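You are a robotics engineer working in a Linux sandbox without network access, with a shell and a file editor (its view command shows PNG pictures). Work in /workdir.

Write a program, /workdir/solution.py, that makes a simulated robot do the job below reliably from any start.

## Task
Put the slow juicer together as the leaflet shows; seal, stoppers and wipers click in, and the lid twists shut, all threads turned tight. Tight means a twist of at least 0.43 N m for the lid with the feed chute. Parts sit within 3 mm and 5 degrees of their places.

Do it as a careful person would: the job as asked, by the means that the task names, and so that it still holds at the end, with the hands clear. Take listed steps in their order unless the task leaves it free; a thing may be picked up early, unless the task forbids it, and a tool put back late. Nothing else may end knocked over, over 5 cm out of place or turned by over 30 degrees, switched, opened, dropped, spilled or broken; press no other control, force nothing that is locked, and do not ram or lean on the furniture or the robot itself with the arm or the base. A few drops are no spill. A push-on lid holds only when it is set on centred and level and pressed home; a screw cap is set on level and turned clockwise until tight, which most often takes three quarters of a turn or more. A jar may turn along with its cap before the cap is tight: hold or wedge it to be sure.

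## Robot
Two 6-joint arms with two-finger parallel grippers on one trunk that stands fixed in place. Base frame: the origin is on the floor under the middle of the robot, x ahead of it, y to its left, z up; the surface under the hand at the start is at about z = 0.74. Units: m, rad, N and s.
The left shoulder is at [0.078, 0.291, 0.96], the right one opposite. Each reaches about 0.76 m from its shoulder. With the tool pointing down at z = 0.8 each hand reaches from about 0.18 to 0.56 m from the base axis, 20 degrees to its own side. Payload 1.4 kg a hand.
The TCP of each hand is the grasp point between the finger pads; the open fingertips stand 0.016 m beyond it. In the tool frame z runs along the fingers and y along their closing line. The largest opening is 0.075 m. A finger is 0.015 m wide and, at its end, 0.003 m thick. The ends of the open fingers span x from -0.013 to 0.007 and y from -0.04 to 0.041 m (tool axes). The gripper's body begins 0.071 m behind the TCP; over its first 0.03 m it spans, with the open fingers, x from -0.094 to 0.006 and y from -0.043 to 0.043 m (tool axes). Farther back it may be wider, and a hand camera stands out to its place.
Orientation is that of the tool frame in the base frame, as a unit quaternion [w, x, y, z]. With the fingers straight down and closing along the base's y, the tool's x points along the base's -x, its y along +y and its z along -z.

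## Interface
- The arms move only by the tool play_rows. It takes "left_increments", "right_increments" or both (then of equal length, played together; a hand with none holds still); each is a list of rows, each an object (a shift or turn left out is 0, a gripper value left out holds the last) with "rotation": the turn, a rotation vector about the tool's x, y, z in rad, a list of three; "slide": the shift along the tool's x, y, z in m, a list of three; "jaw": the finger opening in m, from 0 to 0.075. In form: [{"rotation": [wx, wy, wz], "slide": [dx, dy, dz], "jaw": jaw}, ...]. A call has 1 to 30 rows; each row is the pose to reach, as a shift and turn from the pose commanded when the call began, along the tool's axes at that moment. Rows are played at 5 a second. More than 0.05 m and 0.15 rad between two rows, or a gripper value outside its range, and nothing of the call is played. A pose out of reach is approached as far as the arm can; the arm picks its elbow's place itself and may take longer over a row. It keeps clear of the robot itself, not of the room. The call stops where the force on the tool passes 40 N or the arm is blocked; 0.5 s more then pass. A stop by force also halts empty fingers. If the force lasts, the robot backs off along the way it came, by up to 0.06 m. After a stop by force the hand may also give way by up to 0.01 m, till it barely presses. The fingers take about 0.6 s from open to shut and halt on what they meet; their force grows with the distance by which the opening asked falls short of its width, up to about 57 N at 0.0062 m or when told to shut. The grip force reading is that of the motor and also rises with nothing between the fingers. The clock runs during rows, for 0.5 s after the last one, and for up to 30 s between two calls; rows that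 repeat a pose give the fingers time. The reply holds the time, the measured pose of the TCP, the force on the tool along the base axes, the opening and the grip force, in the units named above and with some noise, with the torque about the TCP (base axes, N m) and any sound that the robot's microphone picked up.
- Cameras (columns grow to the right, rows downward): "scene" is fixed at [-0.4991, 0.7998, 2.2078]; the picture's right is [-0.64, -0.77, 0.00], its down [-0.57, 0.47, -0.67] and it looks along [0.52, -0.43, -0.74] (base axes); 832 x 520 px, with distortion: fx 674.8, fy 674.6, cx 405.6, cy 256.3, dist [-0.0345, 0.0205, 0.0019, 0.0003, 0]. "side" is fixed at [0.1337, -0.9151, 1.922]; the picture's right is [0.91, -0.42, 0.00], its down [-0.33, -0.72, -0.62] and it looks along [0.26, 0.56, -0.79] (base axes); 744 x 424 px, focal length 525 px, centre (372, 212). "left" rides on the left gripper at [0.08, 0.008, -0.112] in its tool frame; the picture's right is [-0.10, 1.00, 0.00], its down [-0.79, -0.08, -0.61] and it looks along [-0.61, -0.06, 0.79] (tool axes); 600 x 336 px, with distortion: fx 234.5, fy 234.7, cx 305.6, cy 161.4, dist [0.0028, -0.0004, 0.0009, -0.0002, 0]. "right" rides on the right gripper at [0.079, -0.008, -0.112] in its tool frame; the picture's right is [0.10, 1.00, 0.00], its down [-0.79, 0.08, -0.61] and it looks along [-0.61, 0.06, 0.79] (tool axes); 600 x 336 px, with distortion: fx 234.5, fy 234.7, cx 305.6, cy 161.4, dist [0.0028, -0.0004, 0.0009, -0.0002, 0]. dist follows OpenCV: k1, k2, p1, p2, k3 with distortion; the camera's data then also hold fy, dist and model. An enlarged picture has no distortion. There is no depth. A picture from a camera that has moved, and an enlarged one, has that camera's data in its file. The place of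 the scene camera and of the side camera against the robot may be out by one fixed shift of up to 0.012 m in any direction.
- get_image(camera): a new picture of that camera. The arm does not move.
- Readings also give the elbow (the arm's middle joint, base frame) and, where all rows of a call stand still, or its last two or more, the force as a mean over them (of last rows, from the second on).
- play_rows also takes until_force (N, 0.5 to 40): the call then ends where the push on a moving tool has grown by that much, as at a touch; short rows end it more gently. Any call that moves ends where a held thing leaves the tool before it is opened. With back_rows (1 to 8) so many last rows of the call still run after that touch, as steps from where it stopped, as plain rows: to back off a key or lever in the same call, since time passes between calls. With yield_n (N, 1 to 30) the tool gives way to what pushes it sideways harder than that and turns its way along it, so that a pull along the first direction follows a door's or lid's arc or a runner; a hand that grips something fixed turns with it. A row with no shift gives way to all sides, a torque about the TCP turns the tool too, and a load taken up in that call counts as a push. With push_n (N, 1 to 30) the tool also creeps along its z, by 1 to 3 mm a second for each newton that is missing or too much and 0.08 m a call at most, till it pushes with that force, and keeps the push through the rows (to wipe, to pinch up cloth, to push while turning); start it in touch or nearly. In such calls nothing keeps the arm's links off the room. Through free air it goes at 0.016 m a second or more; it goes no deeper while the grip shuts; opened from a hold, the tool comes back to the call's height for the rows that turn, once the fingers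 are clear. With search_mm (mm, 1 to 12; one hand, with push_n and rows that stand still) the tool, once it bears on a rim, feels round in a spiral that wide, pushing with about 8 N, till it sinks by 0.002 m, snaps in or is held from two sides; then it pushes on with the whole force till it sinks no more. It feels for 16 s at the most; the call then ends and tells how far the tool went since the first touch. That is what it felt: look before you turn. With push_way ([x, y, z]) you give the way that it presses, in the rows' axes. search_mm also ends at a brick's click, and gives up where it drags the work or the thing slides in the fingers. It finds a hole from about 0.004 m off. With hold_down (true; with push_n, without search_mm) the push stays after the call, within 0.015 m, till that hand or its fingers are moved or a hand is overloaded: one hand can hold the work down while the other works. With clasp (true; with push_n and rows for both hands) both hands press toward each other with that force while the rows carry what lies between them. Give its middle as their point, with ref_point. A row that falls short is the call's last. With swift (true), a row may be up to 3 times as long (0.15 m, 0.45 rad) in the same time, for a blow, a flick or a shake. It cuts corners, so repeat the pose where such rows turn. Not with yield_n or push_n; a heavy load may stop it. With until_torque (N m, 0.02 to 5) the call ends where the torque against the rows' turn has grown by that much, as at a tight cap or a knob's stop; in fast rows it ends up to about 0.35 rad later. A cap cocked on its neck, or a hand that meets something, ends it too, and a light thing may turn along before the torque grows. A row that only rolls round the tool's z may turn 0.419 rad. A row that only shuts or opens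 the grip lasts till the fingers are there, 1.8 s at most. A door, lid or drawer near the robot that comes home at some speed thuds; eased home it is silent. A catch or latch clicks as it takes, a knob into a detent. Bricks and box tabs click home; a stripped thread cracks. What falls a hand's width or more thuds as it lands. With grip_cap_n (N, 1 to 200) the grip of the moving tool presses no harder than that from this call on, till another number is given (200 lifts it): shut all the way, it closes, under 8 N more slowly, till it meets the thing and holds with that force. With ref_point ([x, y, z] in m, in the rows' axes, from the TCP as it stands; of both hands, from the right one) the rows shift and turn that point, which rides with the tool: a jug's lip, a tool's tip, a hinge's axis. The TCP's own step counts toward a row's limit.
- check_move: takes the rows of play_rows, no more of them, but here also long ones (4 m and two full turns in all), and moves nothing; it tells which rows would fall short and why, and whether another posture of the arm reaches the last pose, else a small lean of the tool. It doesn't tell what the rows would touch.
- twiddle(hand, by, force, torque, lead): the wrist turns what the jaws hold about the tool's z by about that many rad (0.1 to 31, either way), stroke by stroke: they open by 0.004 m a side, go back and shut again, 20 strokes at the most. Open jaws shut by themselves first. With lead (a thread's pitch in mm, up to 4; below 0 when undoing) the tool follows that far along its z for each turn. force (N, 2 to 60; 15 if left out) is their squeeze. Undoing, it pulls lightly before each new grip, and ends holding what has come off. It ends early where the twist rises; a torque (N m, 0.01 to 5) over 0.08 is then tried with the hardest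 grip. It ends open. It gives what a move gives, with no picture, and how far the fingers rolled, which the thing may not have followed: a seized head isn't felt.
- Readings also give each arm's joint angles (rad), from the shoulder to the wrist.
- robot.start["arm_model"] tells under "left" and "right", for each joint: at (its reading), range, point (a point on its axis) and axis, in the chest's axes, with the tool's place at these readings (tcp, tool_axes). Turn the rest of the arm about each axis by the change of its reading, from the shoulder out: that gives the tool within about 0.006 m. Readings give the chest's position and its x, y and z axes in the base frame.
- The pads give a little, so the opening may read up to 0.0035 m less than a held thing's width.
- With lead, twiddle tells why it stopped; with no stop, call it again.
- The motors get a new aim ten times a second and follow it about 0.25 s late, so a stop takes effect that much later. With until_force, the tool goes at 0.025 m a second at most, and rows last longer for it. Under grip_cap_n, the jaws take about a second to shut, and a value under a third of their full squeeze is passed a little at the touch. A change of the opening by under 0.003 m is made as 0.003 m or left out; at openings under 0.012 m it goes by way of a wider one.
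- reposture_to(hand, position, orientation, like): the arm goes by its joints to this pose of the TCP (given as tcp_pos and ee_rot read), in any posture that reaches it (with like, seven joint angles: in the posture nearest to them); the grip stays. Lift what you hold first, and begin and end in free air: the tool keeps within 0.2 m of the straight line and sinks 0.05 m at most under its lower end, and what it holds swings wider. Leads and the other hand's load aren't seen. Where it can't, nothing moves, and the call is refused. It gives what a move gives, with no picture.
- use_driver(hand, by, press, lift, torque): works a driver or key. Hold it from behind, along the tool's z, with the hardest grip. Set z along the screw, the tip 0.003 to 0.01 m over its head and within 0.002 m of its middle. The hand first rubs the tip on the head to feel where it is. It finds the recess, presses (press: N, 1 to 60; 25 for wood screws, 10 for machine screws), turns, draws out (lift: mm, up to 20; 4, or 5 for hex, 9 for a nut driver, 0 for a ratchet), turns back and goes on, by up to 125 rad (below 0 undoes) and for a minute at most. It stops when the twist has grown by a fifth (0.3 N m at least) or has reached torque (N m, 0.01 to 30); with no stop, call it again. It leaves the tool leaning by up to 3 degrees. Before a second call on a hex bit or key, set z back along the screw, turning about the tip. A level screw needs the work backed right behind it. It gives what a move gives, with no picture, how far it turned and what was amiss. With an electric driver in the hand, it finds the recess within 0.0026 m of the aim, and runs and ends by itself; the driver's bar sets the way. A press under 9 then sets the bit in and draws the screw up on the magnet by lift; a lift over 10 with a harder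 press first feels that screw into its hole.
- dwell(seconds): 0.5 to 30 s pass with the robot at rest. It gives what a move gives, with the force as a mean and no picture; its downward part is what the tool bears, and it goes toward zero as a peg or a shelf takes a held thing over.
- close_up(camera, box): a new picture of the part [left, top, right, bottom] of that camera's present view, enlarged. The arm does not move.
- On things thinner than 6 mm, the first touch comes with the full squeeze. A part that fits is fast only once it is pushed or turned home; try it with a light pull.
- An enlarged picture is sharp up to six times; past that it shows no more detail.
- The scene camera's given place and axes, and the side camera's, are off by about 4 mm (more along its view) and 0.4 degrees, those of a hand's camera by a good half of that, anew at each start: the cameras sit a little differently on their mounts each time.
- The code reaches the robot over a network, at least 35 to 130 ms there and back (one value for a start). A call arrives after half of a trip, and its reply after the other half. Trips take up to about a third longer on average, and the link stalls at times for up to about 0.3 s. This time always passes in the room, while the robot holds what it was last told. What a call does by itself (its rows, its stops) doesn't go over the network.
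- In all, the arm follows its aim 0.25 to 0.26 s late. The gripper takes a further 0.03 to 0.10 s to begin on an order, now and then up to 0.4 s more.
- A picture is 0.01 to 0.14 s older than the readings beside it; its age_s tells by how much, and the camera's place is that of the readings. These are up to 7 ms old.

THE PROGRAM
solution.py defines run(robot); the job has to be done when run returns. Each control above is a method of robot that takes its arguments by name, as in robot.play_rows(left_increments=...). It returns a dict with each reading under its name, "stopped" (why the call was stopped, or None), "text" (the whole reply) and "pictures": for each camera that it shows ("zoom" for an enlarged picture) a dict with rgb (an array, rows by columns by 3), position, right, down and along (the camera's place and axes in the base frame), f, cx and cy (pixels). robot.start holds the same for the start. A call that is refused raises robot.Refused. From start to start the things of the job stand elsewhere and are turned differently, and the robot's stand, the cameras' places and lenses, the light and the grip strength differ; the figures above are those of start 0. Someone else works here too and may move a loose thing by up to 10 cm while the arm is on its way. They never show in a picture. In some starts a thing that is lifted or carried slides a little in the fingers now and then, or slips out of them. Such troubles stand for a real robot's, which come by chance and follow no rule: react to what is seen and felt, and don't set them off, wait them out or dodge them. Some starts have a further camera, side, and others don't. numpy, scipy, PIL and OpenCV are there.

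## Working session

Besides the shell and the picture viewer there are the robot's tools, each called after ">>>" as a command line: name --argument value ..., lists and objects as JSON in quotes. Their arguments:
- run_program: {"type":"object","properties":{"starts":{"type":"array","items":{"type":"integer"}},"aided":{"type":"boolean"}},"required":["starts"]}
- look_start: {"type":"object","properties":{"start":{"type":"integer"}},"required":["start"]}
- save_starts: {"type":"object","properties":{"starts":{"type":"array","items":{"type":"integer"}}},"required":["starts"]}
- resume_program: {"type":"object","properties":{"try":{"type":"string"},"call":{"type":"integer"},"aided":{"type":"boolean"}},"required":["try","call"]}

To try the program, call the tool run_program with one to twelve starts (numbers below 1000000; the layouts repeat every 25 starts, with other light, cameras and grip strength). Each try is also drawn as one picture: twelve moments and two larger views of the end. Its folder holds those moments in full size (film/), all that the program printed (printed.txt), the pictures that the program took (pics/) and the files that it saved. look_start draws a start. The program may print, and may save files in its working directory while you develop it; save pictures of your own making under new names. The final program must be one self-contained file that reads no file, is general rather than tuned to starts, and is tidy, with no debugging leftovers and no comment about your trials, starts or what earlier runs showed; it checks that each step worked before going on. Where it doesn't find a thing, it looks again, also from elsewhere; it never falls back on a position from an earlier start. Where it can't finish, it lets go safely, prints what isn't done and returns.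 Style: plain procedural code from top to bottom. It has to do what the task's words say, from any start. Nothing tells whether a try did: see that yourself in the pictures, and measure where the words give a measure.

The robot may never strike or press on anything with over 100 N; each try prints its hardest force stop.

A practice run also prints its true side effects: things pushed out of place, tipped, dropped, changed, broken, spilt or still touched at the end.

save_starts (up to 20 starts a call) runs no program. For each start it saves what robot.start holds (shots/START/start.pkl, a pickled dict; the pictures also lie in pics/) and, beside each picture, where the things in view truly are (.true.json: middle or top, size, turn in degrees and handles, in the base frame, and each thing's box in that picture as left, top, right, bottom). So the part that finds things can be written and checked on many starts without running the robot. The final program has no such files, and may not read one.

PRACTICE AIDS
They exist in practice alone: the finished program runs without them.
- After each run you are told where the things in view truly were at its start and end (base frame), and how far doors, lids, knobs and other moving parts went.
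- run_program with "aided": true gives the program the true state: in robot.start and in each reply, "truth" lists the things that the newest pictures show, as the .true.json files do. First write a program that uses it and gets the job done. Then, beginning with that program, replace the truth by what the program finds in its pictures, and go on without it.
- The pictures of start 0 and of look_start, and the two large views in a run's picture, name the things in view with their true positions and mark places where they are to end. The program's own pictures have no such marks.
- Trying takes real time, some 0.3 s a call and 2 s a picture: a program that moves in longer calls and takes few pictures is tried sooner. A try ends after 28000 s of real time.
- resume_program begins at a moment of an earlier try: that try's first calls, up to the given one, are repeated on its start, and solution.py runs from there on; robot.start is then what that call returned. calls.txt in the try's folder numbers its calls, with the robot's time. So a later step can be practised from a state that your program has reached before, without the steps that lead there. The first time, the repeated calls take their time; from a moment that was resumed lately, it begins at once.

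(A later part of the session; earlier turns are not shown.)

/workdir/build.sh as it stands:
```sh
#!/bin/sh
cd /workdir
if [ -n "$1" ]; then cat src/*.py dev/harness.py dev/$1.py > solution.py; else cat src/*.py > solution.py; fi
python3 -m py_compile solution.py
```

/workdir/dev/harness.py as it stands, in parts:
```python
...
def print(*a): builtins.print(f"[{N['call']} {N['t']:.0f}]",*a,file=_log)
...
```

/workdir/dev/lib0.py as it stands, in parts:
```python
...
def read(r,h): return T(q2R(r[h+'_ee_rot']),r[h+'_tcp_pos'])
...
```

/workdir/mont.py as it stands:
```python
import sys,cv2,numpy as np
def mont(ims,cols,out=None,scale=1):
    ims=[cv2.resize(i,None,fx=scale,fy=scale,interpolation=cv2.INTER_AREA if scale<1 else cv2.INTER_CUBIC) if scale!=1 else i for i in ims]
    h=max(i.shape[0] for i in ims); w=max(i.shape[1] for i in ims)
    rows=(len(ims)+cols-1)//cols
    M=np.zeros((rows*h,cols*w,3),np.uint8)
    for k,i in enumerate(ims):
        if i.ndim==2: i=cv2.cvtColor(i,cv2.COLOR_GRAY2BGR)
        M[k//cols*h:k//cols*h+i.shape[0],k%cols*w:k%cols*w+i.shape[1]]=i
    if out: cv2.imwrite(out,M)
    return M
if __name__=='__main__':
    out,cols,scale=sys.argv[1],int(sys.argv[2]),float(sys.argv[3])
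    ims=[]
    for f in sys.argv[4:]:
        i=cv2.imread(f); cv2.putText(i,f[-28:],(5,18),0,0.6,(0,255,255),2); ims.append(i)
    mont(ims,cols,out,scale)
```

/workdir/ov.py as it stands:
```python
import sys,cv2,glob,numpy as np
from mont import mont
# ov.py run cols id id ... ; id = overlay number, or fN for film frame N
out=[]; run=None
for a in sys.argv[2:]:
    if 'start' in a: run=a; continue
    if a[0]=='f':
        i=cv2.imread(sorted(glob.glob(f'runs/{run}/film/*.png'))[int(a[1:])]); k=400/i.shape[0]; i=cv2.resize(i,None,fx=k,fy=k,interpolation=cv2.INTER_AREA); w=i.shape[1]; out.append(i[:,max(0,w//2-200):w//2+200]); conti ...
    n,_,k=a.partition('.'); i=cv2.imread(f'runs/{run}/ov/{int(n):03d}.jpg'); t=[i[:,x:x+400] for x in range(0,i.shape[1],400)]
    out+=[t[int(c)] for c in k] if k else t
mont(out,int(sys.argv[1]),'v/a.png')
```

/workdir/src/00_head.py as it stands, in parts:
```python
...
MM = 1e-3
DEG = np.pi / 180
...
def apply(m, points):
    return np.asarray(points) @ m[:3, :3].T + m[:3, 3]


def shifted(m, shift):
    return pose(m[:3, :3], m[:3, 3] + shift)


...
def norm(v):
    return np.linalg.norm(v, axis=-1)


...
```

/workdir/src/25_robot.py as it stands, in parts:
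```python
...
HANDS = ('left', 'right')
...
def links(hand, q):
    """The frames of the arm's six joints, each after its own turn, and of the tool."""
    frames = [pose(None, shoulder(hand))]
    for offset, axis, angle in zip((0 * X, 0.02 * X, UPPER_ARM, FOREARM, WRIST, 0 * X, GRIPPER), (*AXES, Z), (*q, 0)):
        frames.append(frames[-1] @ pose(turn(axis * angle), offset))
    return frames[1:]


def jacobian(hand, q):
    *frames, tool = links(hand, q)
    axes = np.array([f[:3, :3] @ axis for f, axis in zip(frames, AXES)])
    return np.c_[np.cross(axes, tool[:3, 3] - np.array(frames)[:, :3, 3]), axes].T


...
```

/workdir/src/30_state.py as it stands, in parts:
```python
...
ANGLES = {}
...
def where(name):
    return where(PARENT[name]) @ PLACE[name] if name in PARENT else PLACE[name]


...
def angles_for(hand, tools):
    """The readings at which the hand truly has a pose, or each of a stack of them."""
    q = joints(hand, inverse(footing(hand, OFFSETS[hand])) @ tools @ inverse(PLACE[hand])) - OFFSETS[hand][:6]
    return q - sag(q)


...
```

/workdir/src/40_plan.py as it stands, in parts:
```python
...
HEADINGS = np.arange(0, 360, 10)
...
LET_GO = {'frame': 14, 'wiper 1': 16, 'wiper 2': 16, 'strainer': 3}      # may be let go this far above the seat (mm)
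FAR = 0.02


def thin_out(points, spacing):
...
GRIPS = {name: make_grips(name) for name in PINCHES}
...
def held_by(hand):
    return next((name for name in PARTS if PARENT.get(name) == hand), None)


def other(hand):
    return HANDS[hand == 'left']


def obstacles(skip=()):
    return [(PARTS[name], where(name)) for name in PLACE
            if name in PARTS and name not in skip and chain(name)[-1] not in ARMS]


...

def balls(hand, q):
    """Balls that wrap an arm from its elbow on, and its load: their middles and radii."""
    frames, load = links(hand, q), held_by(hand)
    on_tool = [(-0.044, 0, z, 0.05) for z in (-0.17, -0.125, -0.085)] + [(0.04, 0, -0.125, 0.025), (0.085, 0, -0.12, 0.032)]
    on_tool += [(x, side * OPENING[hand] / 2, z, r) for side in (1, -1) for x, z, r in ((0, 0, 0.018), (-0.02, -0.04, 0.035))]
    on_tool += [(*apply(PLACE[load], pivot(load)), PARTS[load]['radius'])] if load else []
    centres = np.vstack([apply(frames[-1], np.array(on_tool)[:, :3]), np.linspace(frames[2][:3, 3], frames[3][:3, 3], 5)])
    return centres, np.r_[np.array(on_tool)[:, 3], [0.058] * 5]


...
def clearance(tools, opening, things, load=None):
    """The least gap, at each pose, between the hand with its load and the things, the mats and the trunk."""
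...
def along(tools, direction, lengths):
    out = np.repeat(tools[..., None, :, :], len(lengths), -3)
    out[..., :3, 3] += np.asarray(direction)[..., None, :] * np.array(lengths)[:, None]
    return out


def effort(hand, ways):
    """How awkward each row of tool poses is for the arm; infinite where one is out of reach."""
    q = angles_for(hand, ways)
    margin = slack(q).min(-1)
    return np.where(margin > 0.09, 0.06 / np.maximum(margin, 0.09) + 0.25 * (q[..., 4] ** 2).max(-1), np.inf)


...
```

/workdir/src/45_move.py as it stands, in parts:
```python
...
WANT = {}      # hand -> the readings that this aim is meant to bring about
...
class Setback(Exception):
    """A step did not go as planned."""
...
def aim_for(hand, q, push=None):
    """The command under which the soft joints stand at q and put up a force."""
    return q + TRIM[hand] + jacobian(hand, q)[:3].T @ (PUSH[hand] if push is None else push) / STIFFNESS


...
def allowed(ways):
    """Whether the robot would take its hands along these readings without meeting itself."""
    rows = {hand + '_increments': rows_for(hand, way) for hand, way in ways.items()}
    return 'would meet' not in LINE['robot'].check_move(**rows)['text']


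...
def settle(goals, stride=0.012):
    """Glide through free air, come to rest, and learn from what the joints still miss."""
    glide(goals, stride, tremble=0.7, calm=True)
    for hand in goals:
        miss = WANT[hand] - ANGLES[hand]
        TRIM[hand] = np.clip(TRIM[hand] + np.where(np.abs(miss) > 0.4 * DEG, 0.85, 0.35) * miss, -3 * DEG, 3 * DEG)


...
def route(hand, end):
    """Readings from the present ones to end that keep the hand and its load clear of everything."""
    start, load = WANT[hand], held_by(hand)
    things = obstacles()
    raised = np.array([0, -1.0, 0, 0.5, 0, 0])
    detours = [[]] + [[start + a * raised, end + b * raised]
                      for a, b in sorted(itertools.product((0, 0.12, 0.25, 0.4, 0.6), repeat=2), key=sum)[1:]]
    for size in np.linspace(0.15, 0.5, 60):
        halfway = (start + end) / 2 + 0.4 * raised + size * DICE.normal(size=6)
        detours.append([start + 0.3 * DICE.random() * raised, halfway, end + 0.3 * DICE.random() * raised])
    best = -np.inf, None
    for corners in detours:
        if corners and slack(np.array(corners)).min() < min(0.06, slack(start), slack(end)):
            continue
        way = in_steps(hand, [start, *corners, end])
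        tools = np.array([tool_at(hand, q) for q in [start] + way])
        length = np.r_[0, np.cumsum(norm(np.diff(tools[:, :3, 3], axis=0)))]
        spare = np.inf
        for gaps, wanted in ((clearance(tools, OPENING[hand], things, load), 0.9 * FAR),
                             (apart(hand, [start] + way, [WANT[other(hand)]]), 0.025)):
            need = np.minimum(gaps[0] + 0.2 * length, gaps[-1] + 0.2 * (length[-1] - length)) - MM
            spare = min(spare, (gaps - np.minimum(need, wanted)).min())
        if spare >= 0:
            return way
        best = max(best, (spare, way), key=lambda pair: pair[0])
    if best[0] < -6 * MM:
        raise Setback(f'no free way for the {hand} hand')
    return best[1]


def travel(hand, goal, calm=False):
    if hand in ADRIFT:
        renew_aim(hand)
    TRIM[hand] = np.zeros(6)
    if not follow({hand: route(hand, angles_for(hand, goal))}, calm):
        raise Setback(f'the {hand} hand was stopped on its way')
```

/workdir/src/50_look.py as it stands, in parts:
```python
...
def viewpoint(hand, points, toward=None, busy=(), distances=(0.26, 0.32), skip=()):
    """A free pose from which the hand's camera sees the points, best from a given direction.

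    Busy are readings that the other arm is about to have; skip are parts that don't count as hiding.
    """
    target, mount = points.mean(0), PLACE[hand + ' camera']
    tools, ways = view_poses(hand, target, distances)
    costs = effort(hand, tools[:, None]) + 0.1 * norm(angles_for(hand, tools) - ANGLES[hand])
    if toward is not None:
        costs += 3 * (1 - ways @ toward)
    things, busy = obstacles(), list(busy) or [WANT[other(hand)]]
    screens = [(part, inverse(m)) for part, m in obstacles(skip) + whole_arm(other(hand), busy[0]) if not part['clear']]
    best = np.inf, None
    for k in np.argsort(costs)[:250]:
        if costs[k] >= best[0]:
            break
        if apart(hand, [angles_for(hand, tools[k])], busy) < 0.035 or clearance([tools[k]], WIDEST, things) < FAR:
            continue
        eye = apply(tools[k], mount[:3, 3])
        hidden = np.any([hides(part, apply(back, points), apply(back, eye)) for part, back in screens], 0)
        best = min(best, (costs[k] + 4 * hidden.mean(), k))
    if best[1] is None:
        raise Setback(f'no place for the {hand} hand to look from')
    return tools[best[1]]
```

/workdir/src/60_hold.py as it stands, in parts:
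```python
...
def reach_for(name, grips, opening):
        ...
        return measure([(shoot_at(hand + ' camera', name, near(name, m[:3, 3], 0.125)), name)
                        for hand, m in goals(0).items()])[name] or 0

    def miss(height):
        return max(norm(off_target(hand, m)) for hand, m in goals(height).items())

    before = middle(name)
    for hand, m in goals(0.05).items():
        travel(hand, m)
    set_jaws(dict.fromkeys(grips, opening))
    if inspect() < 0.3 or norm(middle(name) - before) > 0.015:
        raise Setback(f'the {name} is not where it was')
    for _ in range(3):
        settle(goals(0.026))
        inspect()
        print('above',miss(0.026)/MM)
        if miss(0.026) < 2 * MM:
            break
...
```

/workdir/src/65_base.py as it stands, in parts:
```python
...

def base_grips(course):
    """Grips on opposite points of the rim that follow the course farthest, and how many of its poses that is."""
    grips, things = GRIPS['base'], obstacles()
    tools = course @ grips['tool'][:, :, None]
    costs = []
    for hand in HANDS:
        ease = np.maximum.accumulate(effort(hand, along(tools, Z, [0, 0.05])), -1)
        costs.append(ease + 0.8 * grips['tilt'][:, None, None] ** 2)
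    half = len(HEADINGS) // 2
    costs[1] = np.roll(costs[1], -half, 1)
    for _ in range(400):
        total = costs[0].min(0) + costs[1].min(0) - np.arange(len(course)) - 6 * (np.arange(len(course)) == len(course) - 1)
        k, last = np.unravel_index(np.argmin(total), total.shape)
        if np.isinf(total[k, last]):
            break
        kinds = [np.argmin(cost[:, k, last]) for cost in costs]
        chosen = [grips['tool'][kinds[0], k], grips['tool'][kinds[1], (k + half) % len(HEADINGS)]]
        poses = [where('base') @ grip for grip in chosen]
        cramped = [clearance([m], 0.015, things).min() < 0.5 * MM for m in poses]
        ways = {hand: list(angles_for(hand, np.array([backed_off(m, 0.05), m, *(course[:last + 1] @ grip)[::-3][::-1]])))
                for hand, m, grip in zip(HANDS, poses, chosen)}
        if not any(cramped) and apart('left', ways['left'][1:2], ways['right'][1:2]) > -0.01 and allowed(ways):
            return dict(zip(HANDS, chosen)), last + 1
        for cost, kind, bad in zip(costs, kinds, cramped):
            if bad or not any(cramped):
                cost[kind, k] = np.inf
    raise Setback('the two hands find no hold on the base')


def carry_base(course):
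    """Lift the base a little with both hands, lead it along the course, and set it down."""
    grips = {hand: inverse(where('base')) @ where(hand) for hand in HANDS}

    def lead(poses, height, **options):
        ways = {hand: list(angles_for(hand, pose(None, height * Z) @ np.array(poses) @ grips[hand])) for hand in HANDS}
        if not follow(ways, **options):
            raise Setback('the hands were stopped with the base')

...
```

>>> run_program --starts '[1,11]'

```text
start 1: the program ran to its end; ended at 34 s after 33 calls; force stops 0; side effects: none; picture: runs/019_start1/film.png
truly, at the start (base frame, m): juicer motor base middle [0.465, 0.019, 0.827], turned -22.0 degrees; juice beaker middle [0.392, -0.248, 0.795], turned -120.0 degrees; foam sieve middle [0.323, -0.373, 0.762], turned -89.0 degrees; pulp cup middle [0.428, -0.357, 0.8], turned -89.0 degrees; cleaning brush middle [0.255, -0.287, 0.765], turned 1.0 degrees; juicing drum middle [0.582, 0.387, 0.786], turned 74.0 degrees; wiper frame middle [0.38, 0.455, 0.77], turned -90.0 degrees; steel strainer middle [0.364, 0.305, 0.777], turned 100.0 degrees; auger middle [0.633, -0.508, 0.771], turned 25.0 degrees; feed funnel middle [0.647, -0.381, 0.763], turned 7.0 degrees; food pusher middle [0.313, -0.498, 0.797], turned 19.0 degrees; shaft seal middle [0.269, 0.509, 0.76], turned 106.0 degrees; juice stopper middle [0.416, 0.205, 0.753], turned -170.0 degrees; pulp stopper middle [0.252, 0.201, 0.754], turned 68.0 degrees; silicone wiper middle [0.257, 0.31, 0.775], turned -90.0 degrees; silicone wiper middle [0.257, 0.255, 0.775], turned -90.0 degrees
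truly, at the end (base frame, m): juicer motor base middle [0.465, 0.019, 0.827], turned -22.0 degrees; juice beaker middle [0.392, -0.248, 0.795], turned -120.0 degrees; foam sieve middle [0.323, -0.373, 0.762], turned -89.0 degrees; pulp cup middle [0.428, -0.357, 0.8], turned -89.0 degrees; cleaning brush middle [0.255, -0.287, 0.765], turned 1.0 degrees; juicing drum middle [0.582, 0.387, 0.786], turned 74.0 degrees; wiper frame middle [0.38, 0.455, 0.77], turned -90.0 degrees; steel strainer middle [0.364, 0.305, 0.777], turned 100.0 degrees; auger middle [0.633, -0.508, 0.771], turned 25.0 degrees; feed funnel middle [0.647, -0.381, 0.763], turned 7.0 degrees; food pusher middle [0.313, -0.498, 0.797], turned 19.0 degrees; shaft seal middle [0.269, 0.509, 0.76], turned 106.0 degrees; juice stopper middle [0.416, 0.205, 0.753], turned -170.0 degrees; pulp stopper middle [0.252, 0.201, 0.754], turned 68.0 degrees; silicone wiper middle [0.257, 0.31, 0.775], turned -90.0 degrees; silicone wiper middle [0.257, 0.255, 0.775], turned -90.0 degrees
FAILED <run_path>.Setback: the right hand was stopped on its way

start 11: the program ran to its end; ended at 52 s after 49 calls; force stops 0; side effects: juicer base is still touched; picture: runs/019_start11/film.png
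truly, at the start (base frame, m): juicer motor base middle [0.554, -0.081, 0.827], turned 165.0 degrees; juice beaker middle [0.478, -0.329, 0.795], turned -157.0 degrees; foam sieve middle [0.401, -0.458, 0.762], turned -87.0 degrees; pulp cup middle [0.505, -0.438, 0.8], turned -87.0 degrees; cleaning brush middle [0.33, -0.374, 0.765], turned 3.0 degrees; juicing drum middle [0.667, 0.251, 0.786], turned -99.0 degrees; wiper frame middle [0.478, 0.351, 0.77], turned -87.0 degrees; steel strainer middle [0.471, 0.152, 0.777], turned 174.0 degrees; auger middle [0.531, -0.542, 0.773], turned -87.0 degrees; feed funnel middle [0.699, -0.499, 0.766], turned -86.0 degrees; food pusher middle [0.371, -0.546, 0.797], turned -121.0 degrees; shaft seal middle [0.371, 0.387, 0.76], turned 90.0 degrees; juice stopper middle [0.443, 0.24, 0.761], turned 176.0 degrees; pulp stopper middle [0.342, 0.244, 0.761], turned 138.0 degrees; silicone wiper middle [0.364, 0.2, 0.775], turned -87.0 degrees; silicone wiper middle [0.367, 0.145, 0.775], turned -87.0 degrees
truly, at the end (base frame, m): juicer motor base middle [0.551, -0.083, 0.828], turned 166.0 degrees; juice beaker middle [0.478, -0.329, 0.795], turned -157.0 degrees; foam sieve middle [0.401, -0.458, 0.762], turned -87.0 degrees; pulp cup middle [0.505, -0.438, 0.8], turned -87.0 degrees; cleaning brush middle [0.33, -0.374, 0.765], turned 3.0 degrees; juicing drum middle [0.667, 0.251, 0.786], turned -99.0 degrees; wiper frame middle [0.478, 0.351, 0.77], turned -87.0 degrees; steel strainer middle [0.471, 0.152, 0.777], turned 174.0 degrees; auger middle [0.531, -0.542, 0.773], turned -87.0 degrees; feed funnel middle [0.699, -0.499, 0.766], turned -86.0 degrees; food pusher middle [0.371, -0.546, 0.797], turned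 -121.0 degrees; shaft seal middle [0.371, 0.387, 0.76], turned 90.0 degrees; juice stopper middle [0.443, 0.24, 0.761], turned 176.0 degrees; pulp stopper middle [0.342, 0.244, 0.761], turned 138.0 degrees; silicone wiper middle [0.364, 0.2, 0.775], turned -87.0 degrees; silicone wiper middle [0.367, 0.145, 0.775], turned -87.0 degrees
FAILED <run_path>.Setback: the hands were stopped with the base
```

```bash
cd /workdir && cat > lg.sh <<'E'
#!/bin/sh
# lg.sh run n : last n log lines without traceback bodies
grep -v '^  File\|^    \|^Traceback' /workdir/runs/$1/log.txt | sed 's/approached as far as the arm can//' | tail -${2:-20} | cut -c1-${3:-200}
E
chmod +x lg.sh; ./lg.sh 019_start1 7; ./lg.sh 019_start11 22; python3 ov.py 3 019_start1 f11 019_start11 12 f11
```

```text
[27 21] CHECKPOINT survey call 27
[29 22]   check: left hand would fall short: row 1, 2, 3 (row 1: the arm would meet the other arm; short by 0.011 m and 0.017 rad; another posture 
[30 22]   check: left hand would fall short: row 1, 2, 3, 4 (row 1: the arm would meet the other arm; short by 0.007 m and 0.017 rad; another postu
[31 22] stroke 20 20 [ 0.29 -0.02] -90.0
[33 34]   !! play_rows None [('right hand out of reach, ', 'row 24 (row 24: the arm would meet the other arm; short by 0.014 m and 0.017 rad)')]
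<run_path>.Setback: the right hand was stopped on its way
[33 34] END real 30 cpu 7
[14 9]   ov6 le,le base:0.61 drum:0.37 frame:0.65 strainer:0.70
[16 9]   ov7 ri,ri base:0.66 cup:0.79 beaker:0.61 auger:0.53 lid:0.63 funnel:0.53
[19 13]   ov8 le,le base:0.59 drum:0.34 juice stopper:0.79 pulp stopper:0.83 frame:0.69 wiper 1:0.73 wiper 2:0.66 strainer:0.55
[21 13]   ov9 ri,ri base:0.60 cup:0.79 beaker:0.51 pulp stopper:0.00 lid:0.55 funnel:0.57
[24 17]   ov10 le,le base:0.54 drum:0.30 seal:0.81 juice stopper:0.76 pulp stopper:0.78 frame:0.65 wiper 1:0.66 wiper 2:0.62 strainer:0.60
[26 17]   ov11 ri,ri base:0.57 brush:0.82 cup:0.63 beaker:0.44 sieve:0.87 drum:0.28 auger:0.63 lid:0.51 funnel:0.51 pusher:0.55
[26 17] offsets [array([ 0.29,  0.19, -0.  , -0.81,  0.46,  1.01, -3.94,  0.78,  0.1 , -0.27, -0.45]), array([ 0.  ,  0.2 ,  0.08,  1.81, -0.25,  0.8 ,  7.97, -3.2 , -4.01,  0.26, -0.89])]
[27 20] CHECKPOINT survey call 27
[29 21]   check: left hand would fall short: row 5, 6, 7, 8 (row 5: the arm would meet the other arm; short by 0.023 m and 0.0 rad; another posture
[30 21] stroke 17 22 [ 0.41 -0.11] -125.00000000000001
[36 35]   ov12 le,ri base:0.78[-0.1  0.1  0. ]
[39 38]   ov13 le,ri base:0.73[-0.  0.  0.]
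[39 38] above 2.2881713421510894
[42 41]   ov14 le,ri base:0.68[-0.  0.  0.]
[42 41] above 4.155745336251522
[45 44]   ov15 le,ri base:0.64[ 0. -0. -0.]
[45 44] above 3.7441104469536097
[46 47] at 3.7796897579058983
[47 50] at 0.7334271960009433
[49 52]   !! play_rows None [('left hand out of reach, ', 'row 3 (row 3: the arm would meet the other arm; short by 0.004 m and 0.017 rad)')]
<run_path>.Setback: the hands were stopped with the base
[49 52] END real 46 cpu 8
```

View /workdir/v/a.png

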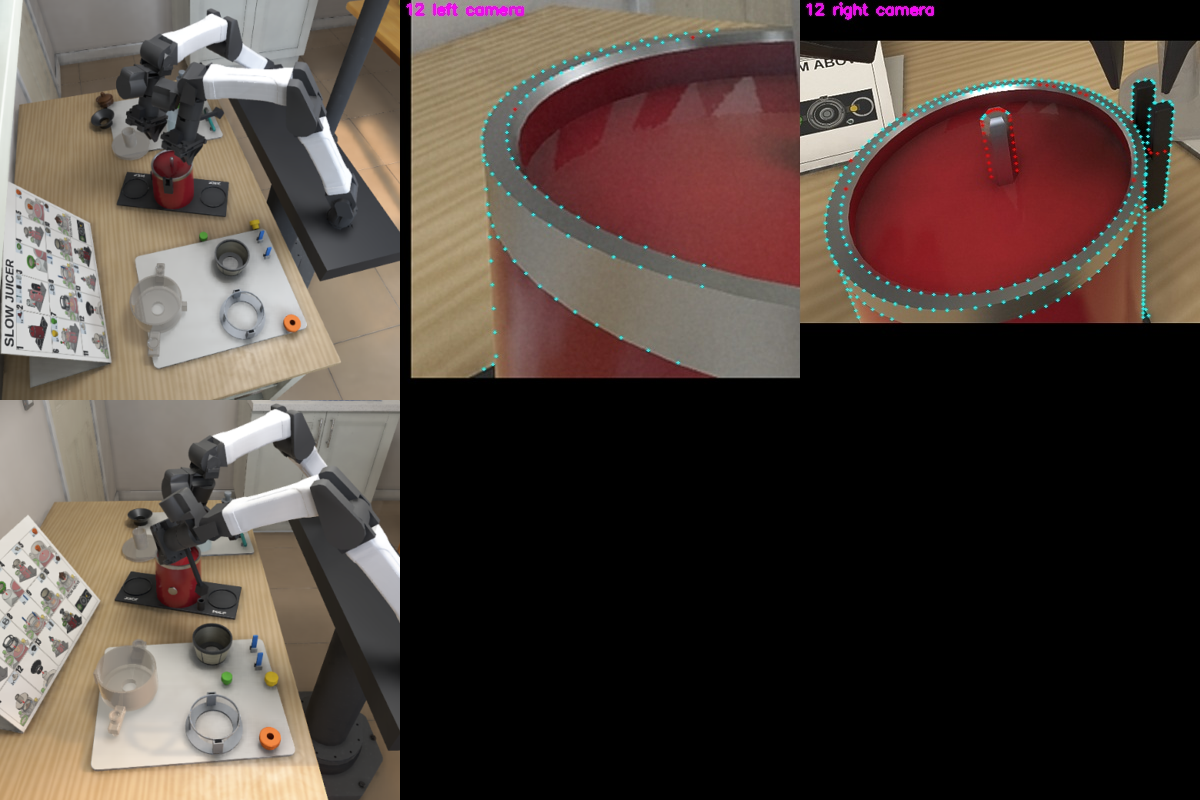

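```bash
cd /workdir && python3 - <<'E'
p='src/40_plan.py'; s=open(p).read()
s=s.replace('''def balls(hand, q):
    """Balls that wrap an arm from its elbow on, and its load: their middles and radii."""
    frames, load = links(hand, q), held_by(hand)
    on_tool = [(-0.044, 0, z, 0.05) for z in (-0.17, -0.125, -0.085)] + [(0.04, 0, -0.125, 0.025), (0.085, 0, -0.12, 0.032)]
    on_tool += [(x, side''','''def balls(hand, q):
    """Balls that wrap an arm from its elbow on, and its load: their middles and radii."""
    frames, load = links(hand, q), held_by(hand)
    on_tool = list(HAND_BALLS) + [(x, side''')
s=s.replace("FAR = 0.02\n","""FAR = 0.02
HAND_BALLS = np.array([(-44, 0, -170, 50), (-44, 0, -125, 50), (-44, 0, -85, 50), (40, 0, -125, 25), (85, 0, -120, 32)]) * MM
""")
open(p,'w').write(s)
p='src/65_base.py'; s=open(p).read()
a=s.index('def base_grips('); b=s.index('def carry_base(')
s=s[:a]+'''def base_grips(course):
    """Grips on opposite points of the rim that follow the course farthest, and how many of its poses that is."""
    grips, things, half = GRIPS['base'], obstacles(), len(HEADINGS) // 2
    tools = dict(zip(HANDS, (grips['tool'], np.roll(grips['tool'], -half, 1))))
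    costs = {hand: np.maximum.accumulate(effort(hand, along(course @ tools[hand][:, :, None], Z, [0, 0.06])), -1)
             + 0.8 * grips['tilt'][:, None, None] ** 2 for hand in HANDS}
    left, right = (np.array([apply(m, HAND_BALLS[:, :3]) for m in tools[hand][:, 0]]) for hand in HANDS)
    gaps = (norm(left[:, None, :, None] - right[:, None]) - HAND_BALLS[:, 3:] - HAND_BALLS[:, 3]).min((2, 3))
    crowding = np.where(gaps > 0.03, 150 * np.maximum(0.075 - gaps, 0), np.inf)[:, :, None, None]
    progress = 0.7 * np.arange(len(course)) + 4 * (np.arange(len(course)) >= len(course) - 2)
    total = costs['left'][:, None] + costs['right'] + crowding - progress
    for _ in range(300):
        i, j, k, last = np.unravel_index(np.argmin(total), total.shape)
        if np.isinf(total[i, j, k, last]):
            break
        chosen = {'left': tools['left'][i, k], 'right': tools['right'][j, k]}
        if clearance([where('base') @ chosen['left']], 0.015, things) < 0.5 * MM:
            total[i, :, k] = np.inf
        elif clearance([where('base') @ chosen['right']], 0.015, things) < 0.5 * MM:
            total[:, j, k] = np.inf
        elif allowed({hand: [aim_for(hand, q, load * Z) for q in angles_for(hand, course[:last + 1] @ grip)[[0, last // 2, last]]
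                             for load in (-3, 17)] for hand, grip in chosen.items()}):
            print('grips',gaps[i,j],grips['tilt'][[i,j]]/DEG)
            return chosen, last + 1
        else:
            total[max(i - 4, 0):i + 5, max(j - 4, 0):j + 5, k, max(last - 2, 0):] = np.inf
    raise Setback('the two hands find no hold on the base')


'''+s[b:]
open(p,'w').write(s)
p='src/45_move.py'; s=open(p).read()
s=s.replace("""        miss = WANT[hand] - ANGLES[hand]
""","""        miss = WANT[hand] - ANGLES[hand]
        print('    settle',hand,miss/DEG,(jacobian(hand,ANGLES[hand])[:3]@miss/MM).round(1))
""")
open(p,'w').write(s)
E
sed -i "s/grep -v '^  File\\\\|^    \\\\|^Traceback'/grep -v '^  File\\\\|^    \\\\|^Traceback'/" lg.sh; ./build.sh m1 && python3 dev/mock.py $(seq 0 19) | tr '\n' ';' | sed 's/ limit 0//g; s/calls [0-9]* //g'; for s in $(seq 0 19); do echo -n "$s:" $(grep "stroke\|grips" /tmp/mock/000_start$s/log.txt | sed 's/\(0\.[0-9][0-9][0-9]\)[0-9]*/\1/' | awk '/grips/{$1=$2=$3="";print} /stroke/{print $4"/"$5}') "| "; done
```

```text
0 sim 50 cpu 3;1 sim 53 cpu 3;2 sim 55 cpu 3;3 sim 51 cpu 3;4 sim 51 cpu 3;5 sim 53 cpu 3;6 sim 93 cpu 5;7 sim 55 cpu 3;8 sim 50 cpu 3;9 sim 94 cpu 6;10 sim 54 cpu 3;11 sim 85 cpu 5;12 sim 50 cpu 3;13 sim 50 cpu 3;FAILED Setback: the two hands find no hold on the base;14 sim 13 cpu 2;15 sim 49 cpu 3;16 sim 85 cpu 5;17 sim 54 cpu 3;18 sim 185 cpu 10;19 sim 55 cpu 3;0: 0.075 [ 75. -30.] 17/17 | 1: 0.050 [-5. 70.] 20/20 | 2: 0.040 [70. 25.] 24/26 | 3: 0.040 [20. 65.] 17/21 | 4: 0.039 [45. 0.] 16/16 | 5: 0.033 [35. 70.] 19/22 | 6: 0.077 [75. 60.] 14/23 0.039 [55. 10.] 11/11 | 7: 0.040 [20. 65.] 23/23 | 8: 0.049 [75. 0.] 16/16 | 9: 0.074 [70. 60.] 13/25 0.039 [55. 10.] 13/13 | 10: 0.050 [-5. 70.] 21/21 | 11: 0.078 [70. 65.]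 12/22 0.049 [75. 0.] 12/12 | 12: 0.058 [-15. 70.] 16/16 | 13: 0.039 [ 0. 45.] 17/17 | 14: base_grips(course) 1424, in base_grips | 15: 0.075 [ 75. -30.] 16/16 | 16: 0.074 [65. 65.] 12/22 0.049 [75. 0.] 12/12 | 17: 0.040 [75. 30.] 19/21 | 18: 0.075 [ 75. -30.] 2/29 0.074 [70. 60.] 3/29 0.074 [65. 65.] 3/28 0.074 [65. 65.] 3/27 0.037 [30. 70.] 11/26 0.070 [-30. 70.] 16/16 | 19: 0.030 [35. 65.] 23/23 | 
```

```bash
cd /workdir && python3 - <<'E'
p='src/65_base.py'; s=open(p).read()
s=s.replace("np.where(gaps > 0.03, 150 * np.maximum(0.075 - gaps, 0), np.inf)","np.where(gaps > 0.018, 90 * np.maximum(0.04 - gaps, 0), np.inf)")
s=s.replace("+ 0.8 * grips['tilt'][:, None, None] ** 2","+ 1.5 * grips['tilt'][:, None, None] ** 2")
s=s.replace('''        elif allowed({hand: [aim_for(hand, q, load * Z) for q in angles_for(hand, course[:last + 1] @ grip)[[0, last // 2, last]]
                             for load in (-3, 17)] for hand, grip in chosen.items()}):
''','''        elif allowed({hand: [aim_for(hand, angles_for(hand, m @ shifted(grip, -0.1 * grip[:3, 3] * [1, 1, 0])), load * Z)
                             for m in course[[0, last // 2, last]] for load in (0, 15)] for hand, grip in chosen.items()}):
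''')
open(p,'w').write(s)
p='src/45_move.py'; s=open(p).read()
s=s.replace("[WANT[other(hand)]]), 0.025)):","[WANT[other(hand)]]), 0.05)):")
s=s.replace("np.minimum(gaps[0] + 0.2 * length, gaps[-1] + 0.2 * (length[-1] - length)) - MM","np.minimum(gaps[0] + 0.15 * length, gaps[-1] + 0.15 * (length[-1] - length)) - MM")
open(p,'w').write(s)
p='src/50_look.py'; s=open(p).read()
s=s.replace("busy) < 0.035","busy) < 0.055")
open(p,'w').write(s)
p='src/60_hold.py'; s=open(p).read()
s=s.replace('''        travel(hand, m)
''','''        travel(hand, shifted(m, 0.3 * (len(grips) - 1) * (m[:3, 3] - before) * [1, 1, 0]))
''')
open(p,'w').write(s)
E
./build.sh m1 && python3 dev/mock.py $(seq 0 19) | tr '\n' ';' | sed 's/ limit 0//g; s/calls [0-9]* //g; s/cpu [0-9]*//g'; for s in $(seq 0 19); do echo -n "$s:" $(grep "stroke\|grips" /tmp/mock/000_start$s/log.txt | sed 's/\(0\.[0-9][0-9][0-9]\)[0-9]*/\1/' | awk '/grips/{$1=$2=$3="";print} /stroke/{print $4"/"$5}') "| "; done
```

```text
0 sim 52 ;1 sim 53 ;2 sim 54 ;3 sim 51 ;4 sim 50 ;5 sim 55 ;6 sim 53 ;7 sim 54 ;8 sim 50 ;9 sim 80 ;10 sim 54 ;11 sim 86 ;12 sim 51 ;13 sim 50 ;14 sim 55 ;15 sim 52 ;16 sim 85 ;17 sim 53 ;18 sim 83 ;19 sim 55 ;0: 0.044 [-20. 20.] 17/17 | 1: 0.039 [-5. 40.] 20/20 | 2: 0.037 [60. 20.] 23/26 | 3: 0.019 [25. 30.] 18/21 | 4: 0.038 [40. 0.] 16/16 | 5: 0.019 [40. 45.] 22/22 | 6: 0.027 [60. 35.] 20/23 | 7: 0.037 [20. 60.] 23/23 | 8: 0.038 [40. 0.] 16/16 | 9: 0.022 [40. 25.] 16/25 0.038 [40. 0.] 10/10 | 10: 0.039 [ 0. 45.] 21/21 | 11: 0.024 [50. 30.] 17/22 0.039 [40. -5.] 7/7 | 12: 0.039 [-5. 40.] 16/16 | 13: 0.038 [ 0. 40.] 17/17 | 14: 0.019 [55. 50.] 23/25 | 15: 0.044 [ 15. -15.] 16/16 | 16: 0.020 [45. 35.] 17/22 0.039 [ 35. -10.] 6/6 | 17: 0.019 [30. 30.] 19/21 | 18: 0.019 [40. 45.] 8/29 0.019 [35. 35.] 24/24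 | 19: 0.020 [35. 45.] 23/23 | 
```

>>> run_program --starts '[1,11]'

```text
start 1: the program ran to its end; ended at 85 s after 74 calls; force stops 0; side effects: none; picture: runs/020_start1/film.png
truly, at the start (base frame, m): juicer motor base middle [0.465, 0.019, 0.827], turned -22.0 degrees; juice beaker middle [0.392, -0.248, 0.795], turned -120.0 degrees; foam sieve middle [0.323, -0.373, 0.762], turned -89.0 degrees; pulp cup middle [0.428, -0.357, 0.8], turned -89.0 degrees; cleaning brush middle [0.255, -0.287, 0.765], turned 1.0 degrees; juicing drum middle [0.582, 0.387, 0.786], turned 74.0 degrees; wiper frame middle [0.38, 0.455, 0.77], turned -90.0 degrees; steel strainer middle [0.364, 0.305, 0.777], turned 100.0 degrees; auger middle [0.633, -0.508, 0.771], turned 25.0 degrees; feed funnel middle [0.647, -0.381, 0.763], turned 7.0 degrees; food pusher middle [0.313, -0.498, 0.797], turned 19.0 degrees; shaft seal middle [0.269, 0.509, 0.76], turned 106.0 degrees; juice stopper middle [0.416, 0.205, 0.753], turned -170.0 degrees; pulp stopper middle [0.252, 0.201, 0.754], turned 68.0 degrees; silicone wiper middle [0.257, 0.31, 0.775], turned -90.0 degrees; silicone wiper middle [0.257, 0.255, 0.775], turned -90.0 degrees
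truly, at the end (base frame, m): juicer motor base middle [0.305, -0.011, 0.827], turned -93.0 degrees; juice beaker middle [0.392, -0.248, 0.795], turned -120.0 degrees; foam sieve middle [0.323, -0.373, 0.762], turned -89.0 degrees; pulp cup middle [0.428, -0.357, 0.8], turned -89.0 degrees; cleaning brush middle [0.255, -0.287, 0.765], turned 1.0 degrees; juicing drum middle [0.582, 0.387, 0.786], turned 74.0 degrees; wiper frame middle [0.38, 0.455, 0.77], turned -90.0 degrees; steel strainer middle [0.364, 0.305, 0.777], turned 100.0 degrees; auger middle [0.633, -0.508, 0.771], turned 25.0 degrees; feed funnel middle [0.647, -0.381, 0.763], turned 7.0 degrees; food pusher middle [0.313, -0.498, 0.797], turned 19.0 degrees; shaft seal middle [0.269, 0.509, 0.76], turned 106.0 degrees; juice stopper middle [0.416, 0.205, 0.753], turned -170.0 degrees; pulp stopper middle [0.252, 0.201, 0.754], turned 68.0 degrees; silicone wiper middle [0.257, 0.31, 0.775], turned -90.0 degrees; silicone wiper middle [0.257, 0.255, 0.775], turned -90.0 degrees

start 11: the program ran to its end; ended at 36 s after 44 calls; force stops 0; side effects: none; picture: runs/020_start11/film.png
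truly, at the start (base frame, m): juicer motor base middle [0.554, -0.081, 0.827], turned 165.0 degrees; juice beaker middle [0.478, -0.329, 0.795], turned -157.0 degrees; foam sieve middle [0.401, -0.458, 0.762], turned -87.0 degrees; pulp cup middle [0.505, -0.438, 0.8], turned -87.0 degrees; cleaning brush middle [0.33, -0.374, 0.765], turned 3.0 degrees; juicing drum middle [0.667, 0.251, 0.786], turned -99.0 degrees; wiper frame middle [0.478, 0.351, 0.77], turned -87.0 degrees; steel strainer middle [0.471, 0.152, 0.777], turned 174.0 degrees; auger middle [0.531, -0.542, 0.773], turned -87.0 degrees; feed funnel middle [0.699, -0.499, 0.766], turned -86.0 degrees; food pusher middle [0.371, -0.546, 0.797], turned -121.0 degrees; shaft seal middle [0.371, 0.387, 0.76], turned 90.0 degrees; juice stopper middle [0.443, 0.24, 0.761], turned 176.0 degrees; pulp stopper middle [0.342, 0.244, 0.761], turned 138.0 degrees; silicone wiper middle [0.364, 0.2, 0.775], turned -87.0 degrees; silicone wiper middle [0.367, 0.145, 0.775], turned -87.0 degrees
truly, at the end (base frame, m): juicer motor base middle [0.554, -0.081, 0.827], turned 165.0 degrees; juice beaker middle [0.478, -0.329, 0.795], turned -157.0 degrees; foam sieve middle [0.401, -0.458, 0.762], turned -87.0 degrees; pulp cup middle [0.505, -0.438, 0.8], turned -87.0 degrees; cleaning brush middle [0.33, -0.374, 0.765], turned 3.0 degrees; juicing drum middle [0.667, 0.251, 0.786], turned -99.0 degrees; wiper frame middle [0.478, 0.351, 0.77], turned -87.0 degrees; steel strainer middle [0.471, 0.152, 0.777], turned 174.0 degrees; auger middle [0.531, -0.542, 0.773], turned -87.0 degrees; feed funnel middle [0.699, -0.499, 0.766], turned -86.0 degrees; food pusher middle [0.371, -0.546, 0.797], turned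 -121.0 degrees; shaft seal middle [0.371, 0.387, 0.76], turned 90.0 degrees; juice stopper middle [0.443, 0.24, 0.761], turned 176.0 degrees; pulp stopper middle [0.342, 0.244, 0.761], turned 138.0 degrees; silicone wiper middle [0.364, 0.2, 0.775], turned -87.0 degrees; silicone wiper middle [0.367, 0.145, 0.775], turned -87.0 degrees
FAILED <run_path>.Setback: a hand was stopped
```

```bash
cd /workdir; sed -n '/CHECKPOINT survey/,$p' runs/020_start1/log.txt | cut -c1-150;  sed -n '/CHECKPOINT survey/,$p' runs/020_start11/log.txt | grep -v '^  File\|^    ' | cut -c1-190
```

```text
[27 20] CHECKPOINT survey call 27
[29 22]   check: left hand would fall short: row 3, 5 (row 3: the arm would meet the other arm; short by 0.094 m and 0.471 rad; another posture of 
[30 22]   check: left hand would fall short: row 3 (row 3: the arm would meet the other arm; short by 0.088 m and 0.471 rad; another posture of the
[31 22]   check: right hand would fall short: row 2 (row 2: the arm would meet the other arm; short by 0.04 m and 0.122 rad; another posture of the
[32 22]   check: right hand would fall short: row 2, 3 (row 2: the arm would meet the other arm; short by 0.079 m and 0.244 rad; another posture of
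[33 22]   check: right hand would fall short: row 2, 3 (row 2: the arm would meet the other arm; short by 0.084 m and 0.262 rad; another posture of
[34 22]   check: right hand would fall short: row 2 (row 2: the arm would meet the other arm; short by 0.047 m and 0.157 rad; another posture of th
[35 22]   check: left hand would fall short: row 3, 5 (row 3: the arm would meet the other arm; short by 0.066 m and 0.367 rad; another posture of 
[36 22]   check: left hand would fall short: row 3, 4, 5 (row 3: the arm would meet the other arm; short by 0.077 m and 0.454 rad; another posture 
[37 22]   check: left hand would fall short: row 1, 2, 3, 4 (row 1: the arm would meet the other arm; short by 0.013 m and 0.017 rad; another postu
[38 22]   check: left hand would fall short: row 6 (row 6: the arm would meet the other arm; short by 0.089 m and 0.314 rad; another posture of the
[39 22]   check: left hand would fall short: row 3 (row 3: the arm would meet the other arm; short by 0.087 m and 0.454 rad; another posture of the
[40 22] grips 0.04562406812475321 [-5. 65.]
[40 22] stroke 19 19 [ 0.3  -0.02] -90.0
[45 36]   ov12 le,ri base:0.66[ 0. -0.  0.]
[46 39]     settle left [ 0.07  0.2  -0.45  0.    0.13  0.16] [ 1.7 -0.7  0.8]
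[46 39]     settle right [-0.09 -0.11 -0.28  0.62 -0.26 -0.1 ] [-0.2 -0.4  1.3]
[48 39]   ov13 le,ri base:0.65[ 0. -0.  0.]
[48 39] above 2.6250754361595137
[49 42]     settle left [ 0.01  0.04  0.26 -0.06 -0.15  0.1 ] [-0.6  0.9 -1.6]
[49 42]     settle right [ 0.06 -0.16 -0.06 -0.56  0.    0.09] [1.3 1.2 3.3]
[51 42]   ov14 le,ri base:0.64[ 0.  0. -0.]
[51 42] above 3.0373332001055293
[52 45]     settle left [-0.1  -0.04  0.16  0.09  0.06 -0.14] [-1.4 -0.3 -0.4]
[52 45]     settle right [ 0.06 -0.17  0.24 -0.27  0.13  0.05] [-0.3  0.1  0.5]
[54 45]   ov15 le,ri base:0.65[-0. -0. -0.]
[54 45] above 1.6687582091319972
[55 49]     settle left [-0.04 -0.12  0.22 -0.01 -0.18 -0.11] [-0.6  0.6 -0.4]
[55 49]     settle right [ 0.    0.37 -0.05 -0.12 -0.02 -0.03] [ 0.1  0.1 -2.6]
[55 49] at 2.7689417620080543
[56 51]     settle left [ 0.01 -0.    0.14 -0.19  0.02  0.03] [ 0.1 -0.  -0.5]
[56 51]     settle right [-0.    0.09 -0.06  0.33 -0.09 -0.01] [-0.7 -0.1 -1.3]
[56 51] at 1.4576882724955982
[58 55] bear [12.09 10.39] [np.float64(8.0), np.float64(8.0)]
[59 58] bear [9.37 7.79] [np.float64(11.021970877105204), np.float64(10.598471475686228)]
[60 61] bear [4.08 1.45] [np.float64(13.364774395275322), np.float64(12.546923944512969)]
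[61 63] bear [ 1.17 -2.15] [np.float64(14.385318032310007), np.float64(12.910022910405171)]
[62 66] carry [15.81 18.5 ] [array([-0.26, -1.97,  0.19]), array([-0.5 , -2.79, -2.5 ])]
[63 70] carry [16.4  19.04] [array([-1.48, -3.42, -0.4 ]), array([-2.74, -3.75, -3.04])]
[64 73] carry [17.97 18.94] [array([-2.18, -3.76, -1.97]), array([-0.32, -3.03, -2.94])]
[65 74] carry [17.98 18.99] [array([-1.98, -4.06, -1.98]), array([-0.03, -2.92, -2.99])]
[73 82]   ov16 sc,si,le base:0.61[ 4.   0.5 -1.2]
[74 85] CHECKPOINT base call 74
[74 85] END real 79 cpu 9
[27 19] CHECKPOINT survey call 27
[29 20]   check: left hand would fall short: row 2, 3, 4, 5 (row 2: the arm would meet the other arm; short by 0.085 m and 0.227 rad; another postu
[30 20]   check: left hand would fall short: row 2, 3, 4, 5 (row 2: the arm would meet the other arm; short by 0.06 m and 0.175 rad; another postur
[31 20]   check: left hand would fall short: row 1, 2 (row 1: the arm would meet the other arm; short by 0.013 m and 0.017 rad; another posture of 
[32 20]   check: left hand would fall short: row 2, 3, 4, 5, 6 (row 2: the arm would meet the other arm; short by 0.032 m and 0.087 rad; another po
[33 20]   check: left hand would fall short: row 2, 4, 5, 6 (row 2: the arm would meet the other arm; short by 0.054 m and 0.157 rad; another postu
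[34 20]   check: left hand would fall short: row 2, 5, 6 (row 2: the arm would meet the other arm; short by 0.102 m and 0.279 rad; another posture 
[35 20]   check: left hand would fall short: row 1, 2 (row 1: the arm would meet the other arm; short by 0.025 m and 0.035 rad; another posture of 
[36 20]   check: left hand would fall short: row 2, 3, 4, 5 (row 2: the arm would meet the other arm; short by 0.084 m and 0.227 rad; another postu
[37 20] grips 0.01993418334987998 [45. 50.]
[37 20] stroke 16 22 [ 0.41 -0.11] -135.0
[43 35]   ov12 le,ri base:0.73[ 0.  -0.   0.1]
[44 36]   !! play_rows None [('right hand out of reach, approached as far as the arm can', 'row 2 (row 2: the arm would meet the other arm; short by 0.004 m and 0.0 rad)')]
Traceback (most recent call last):
<run_path>.Setback: a hand was stopped
[44 36] END real 34 cpu 7
```

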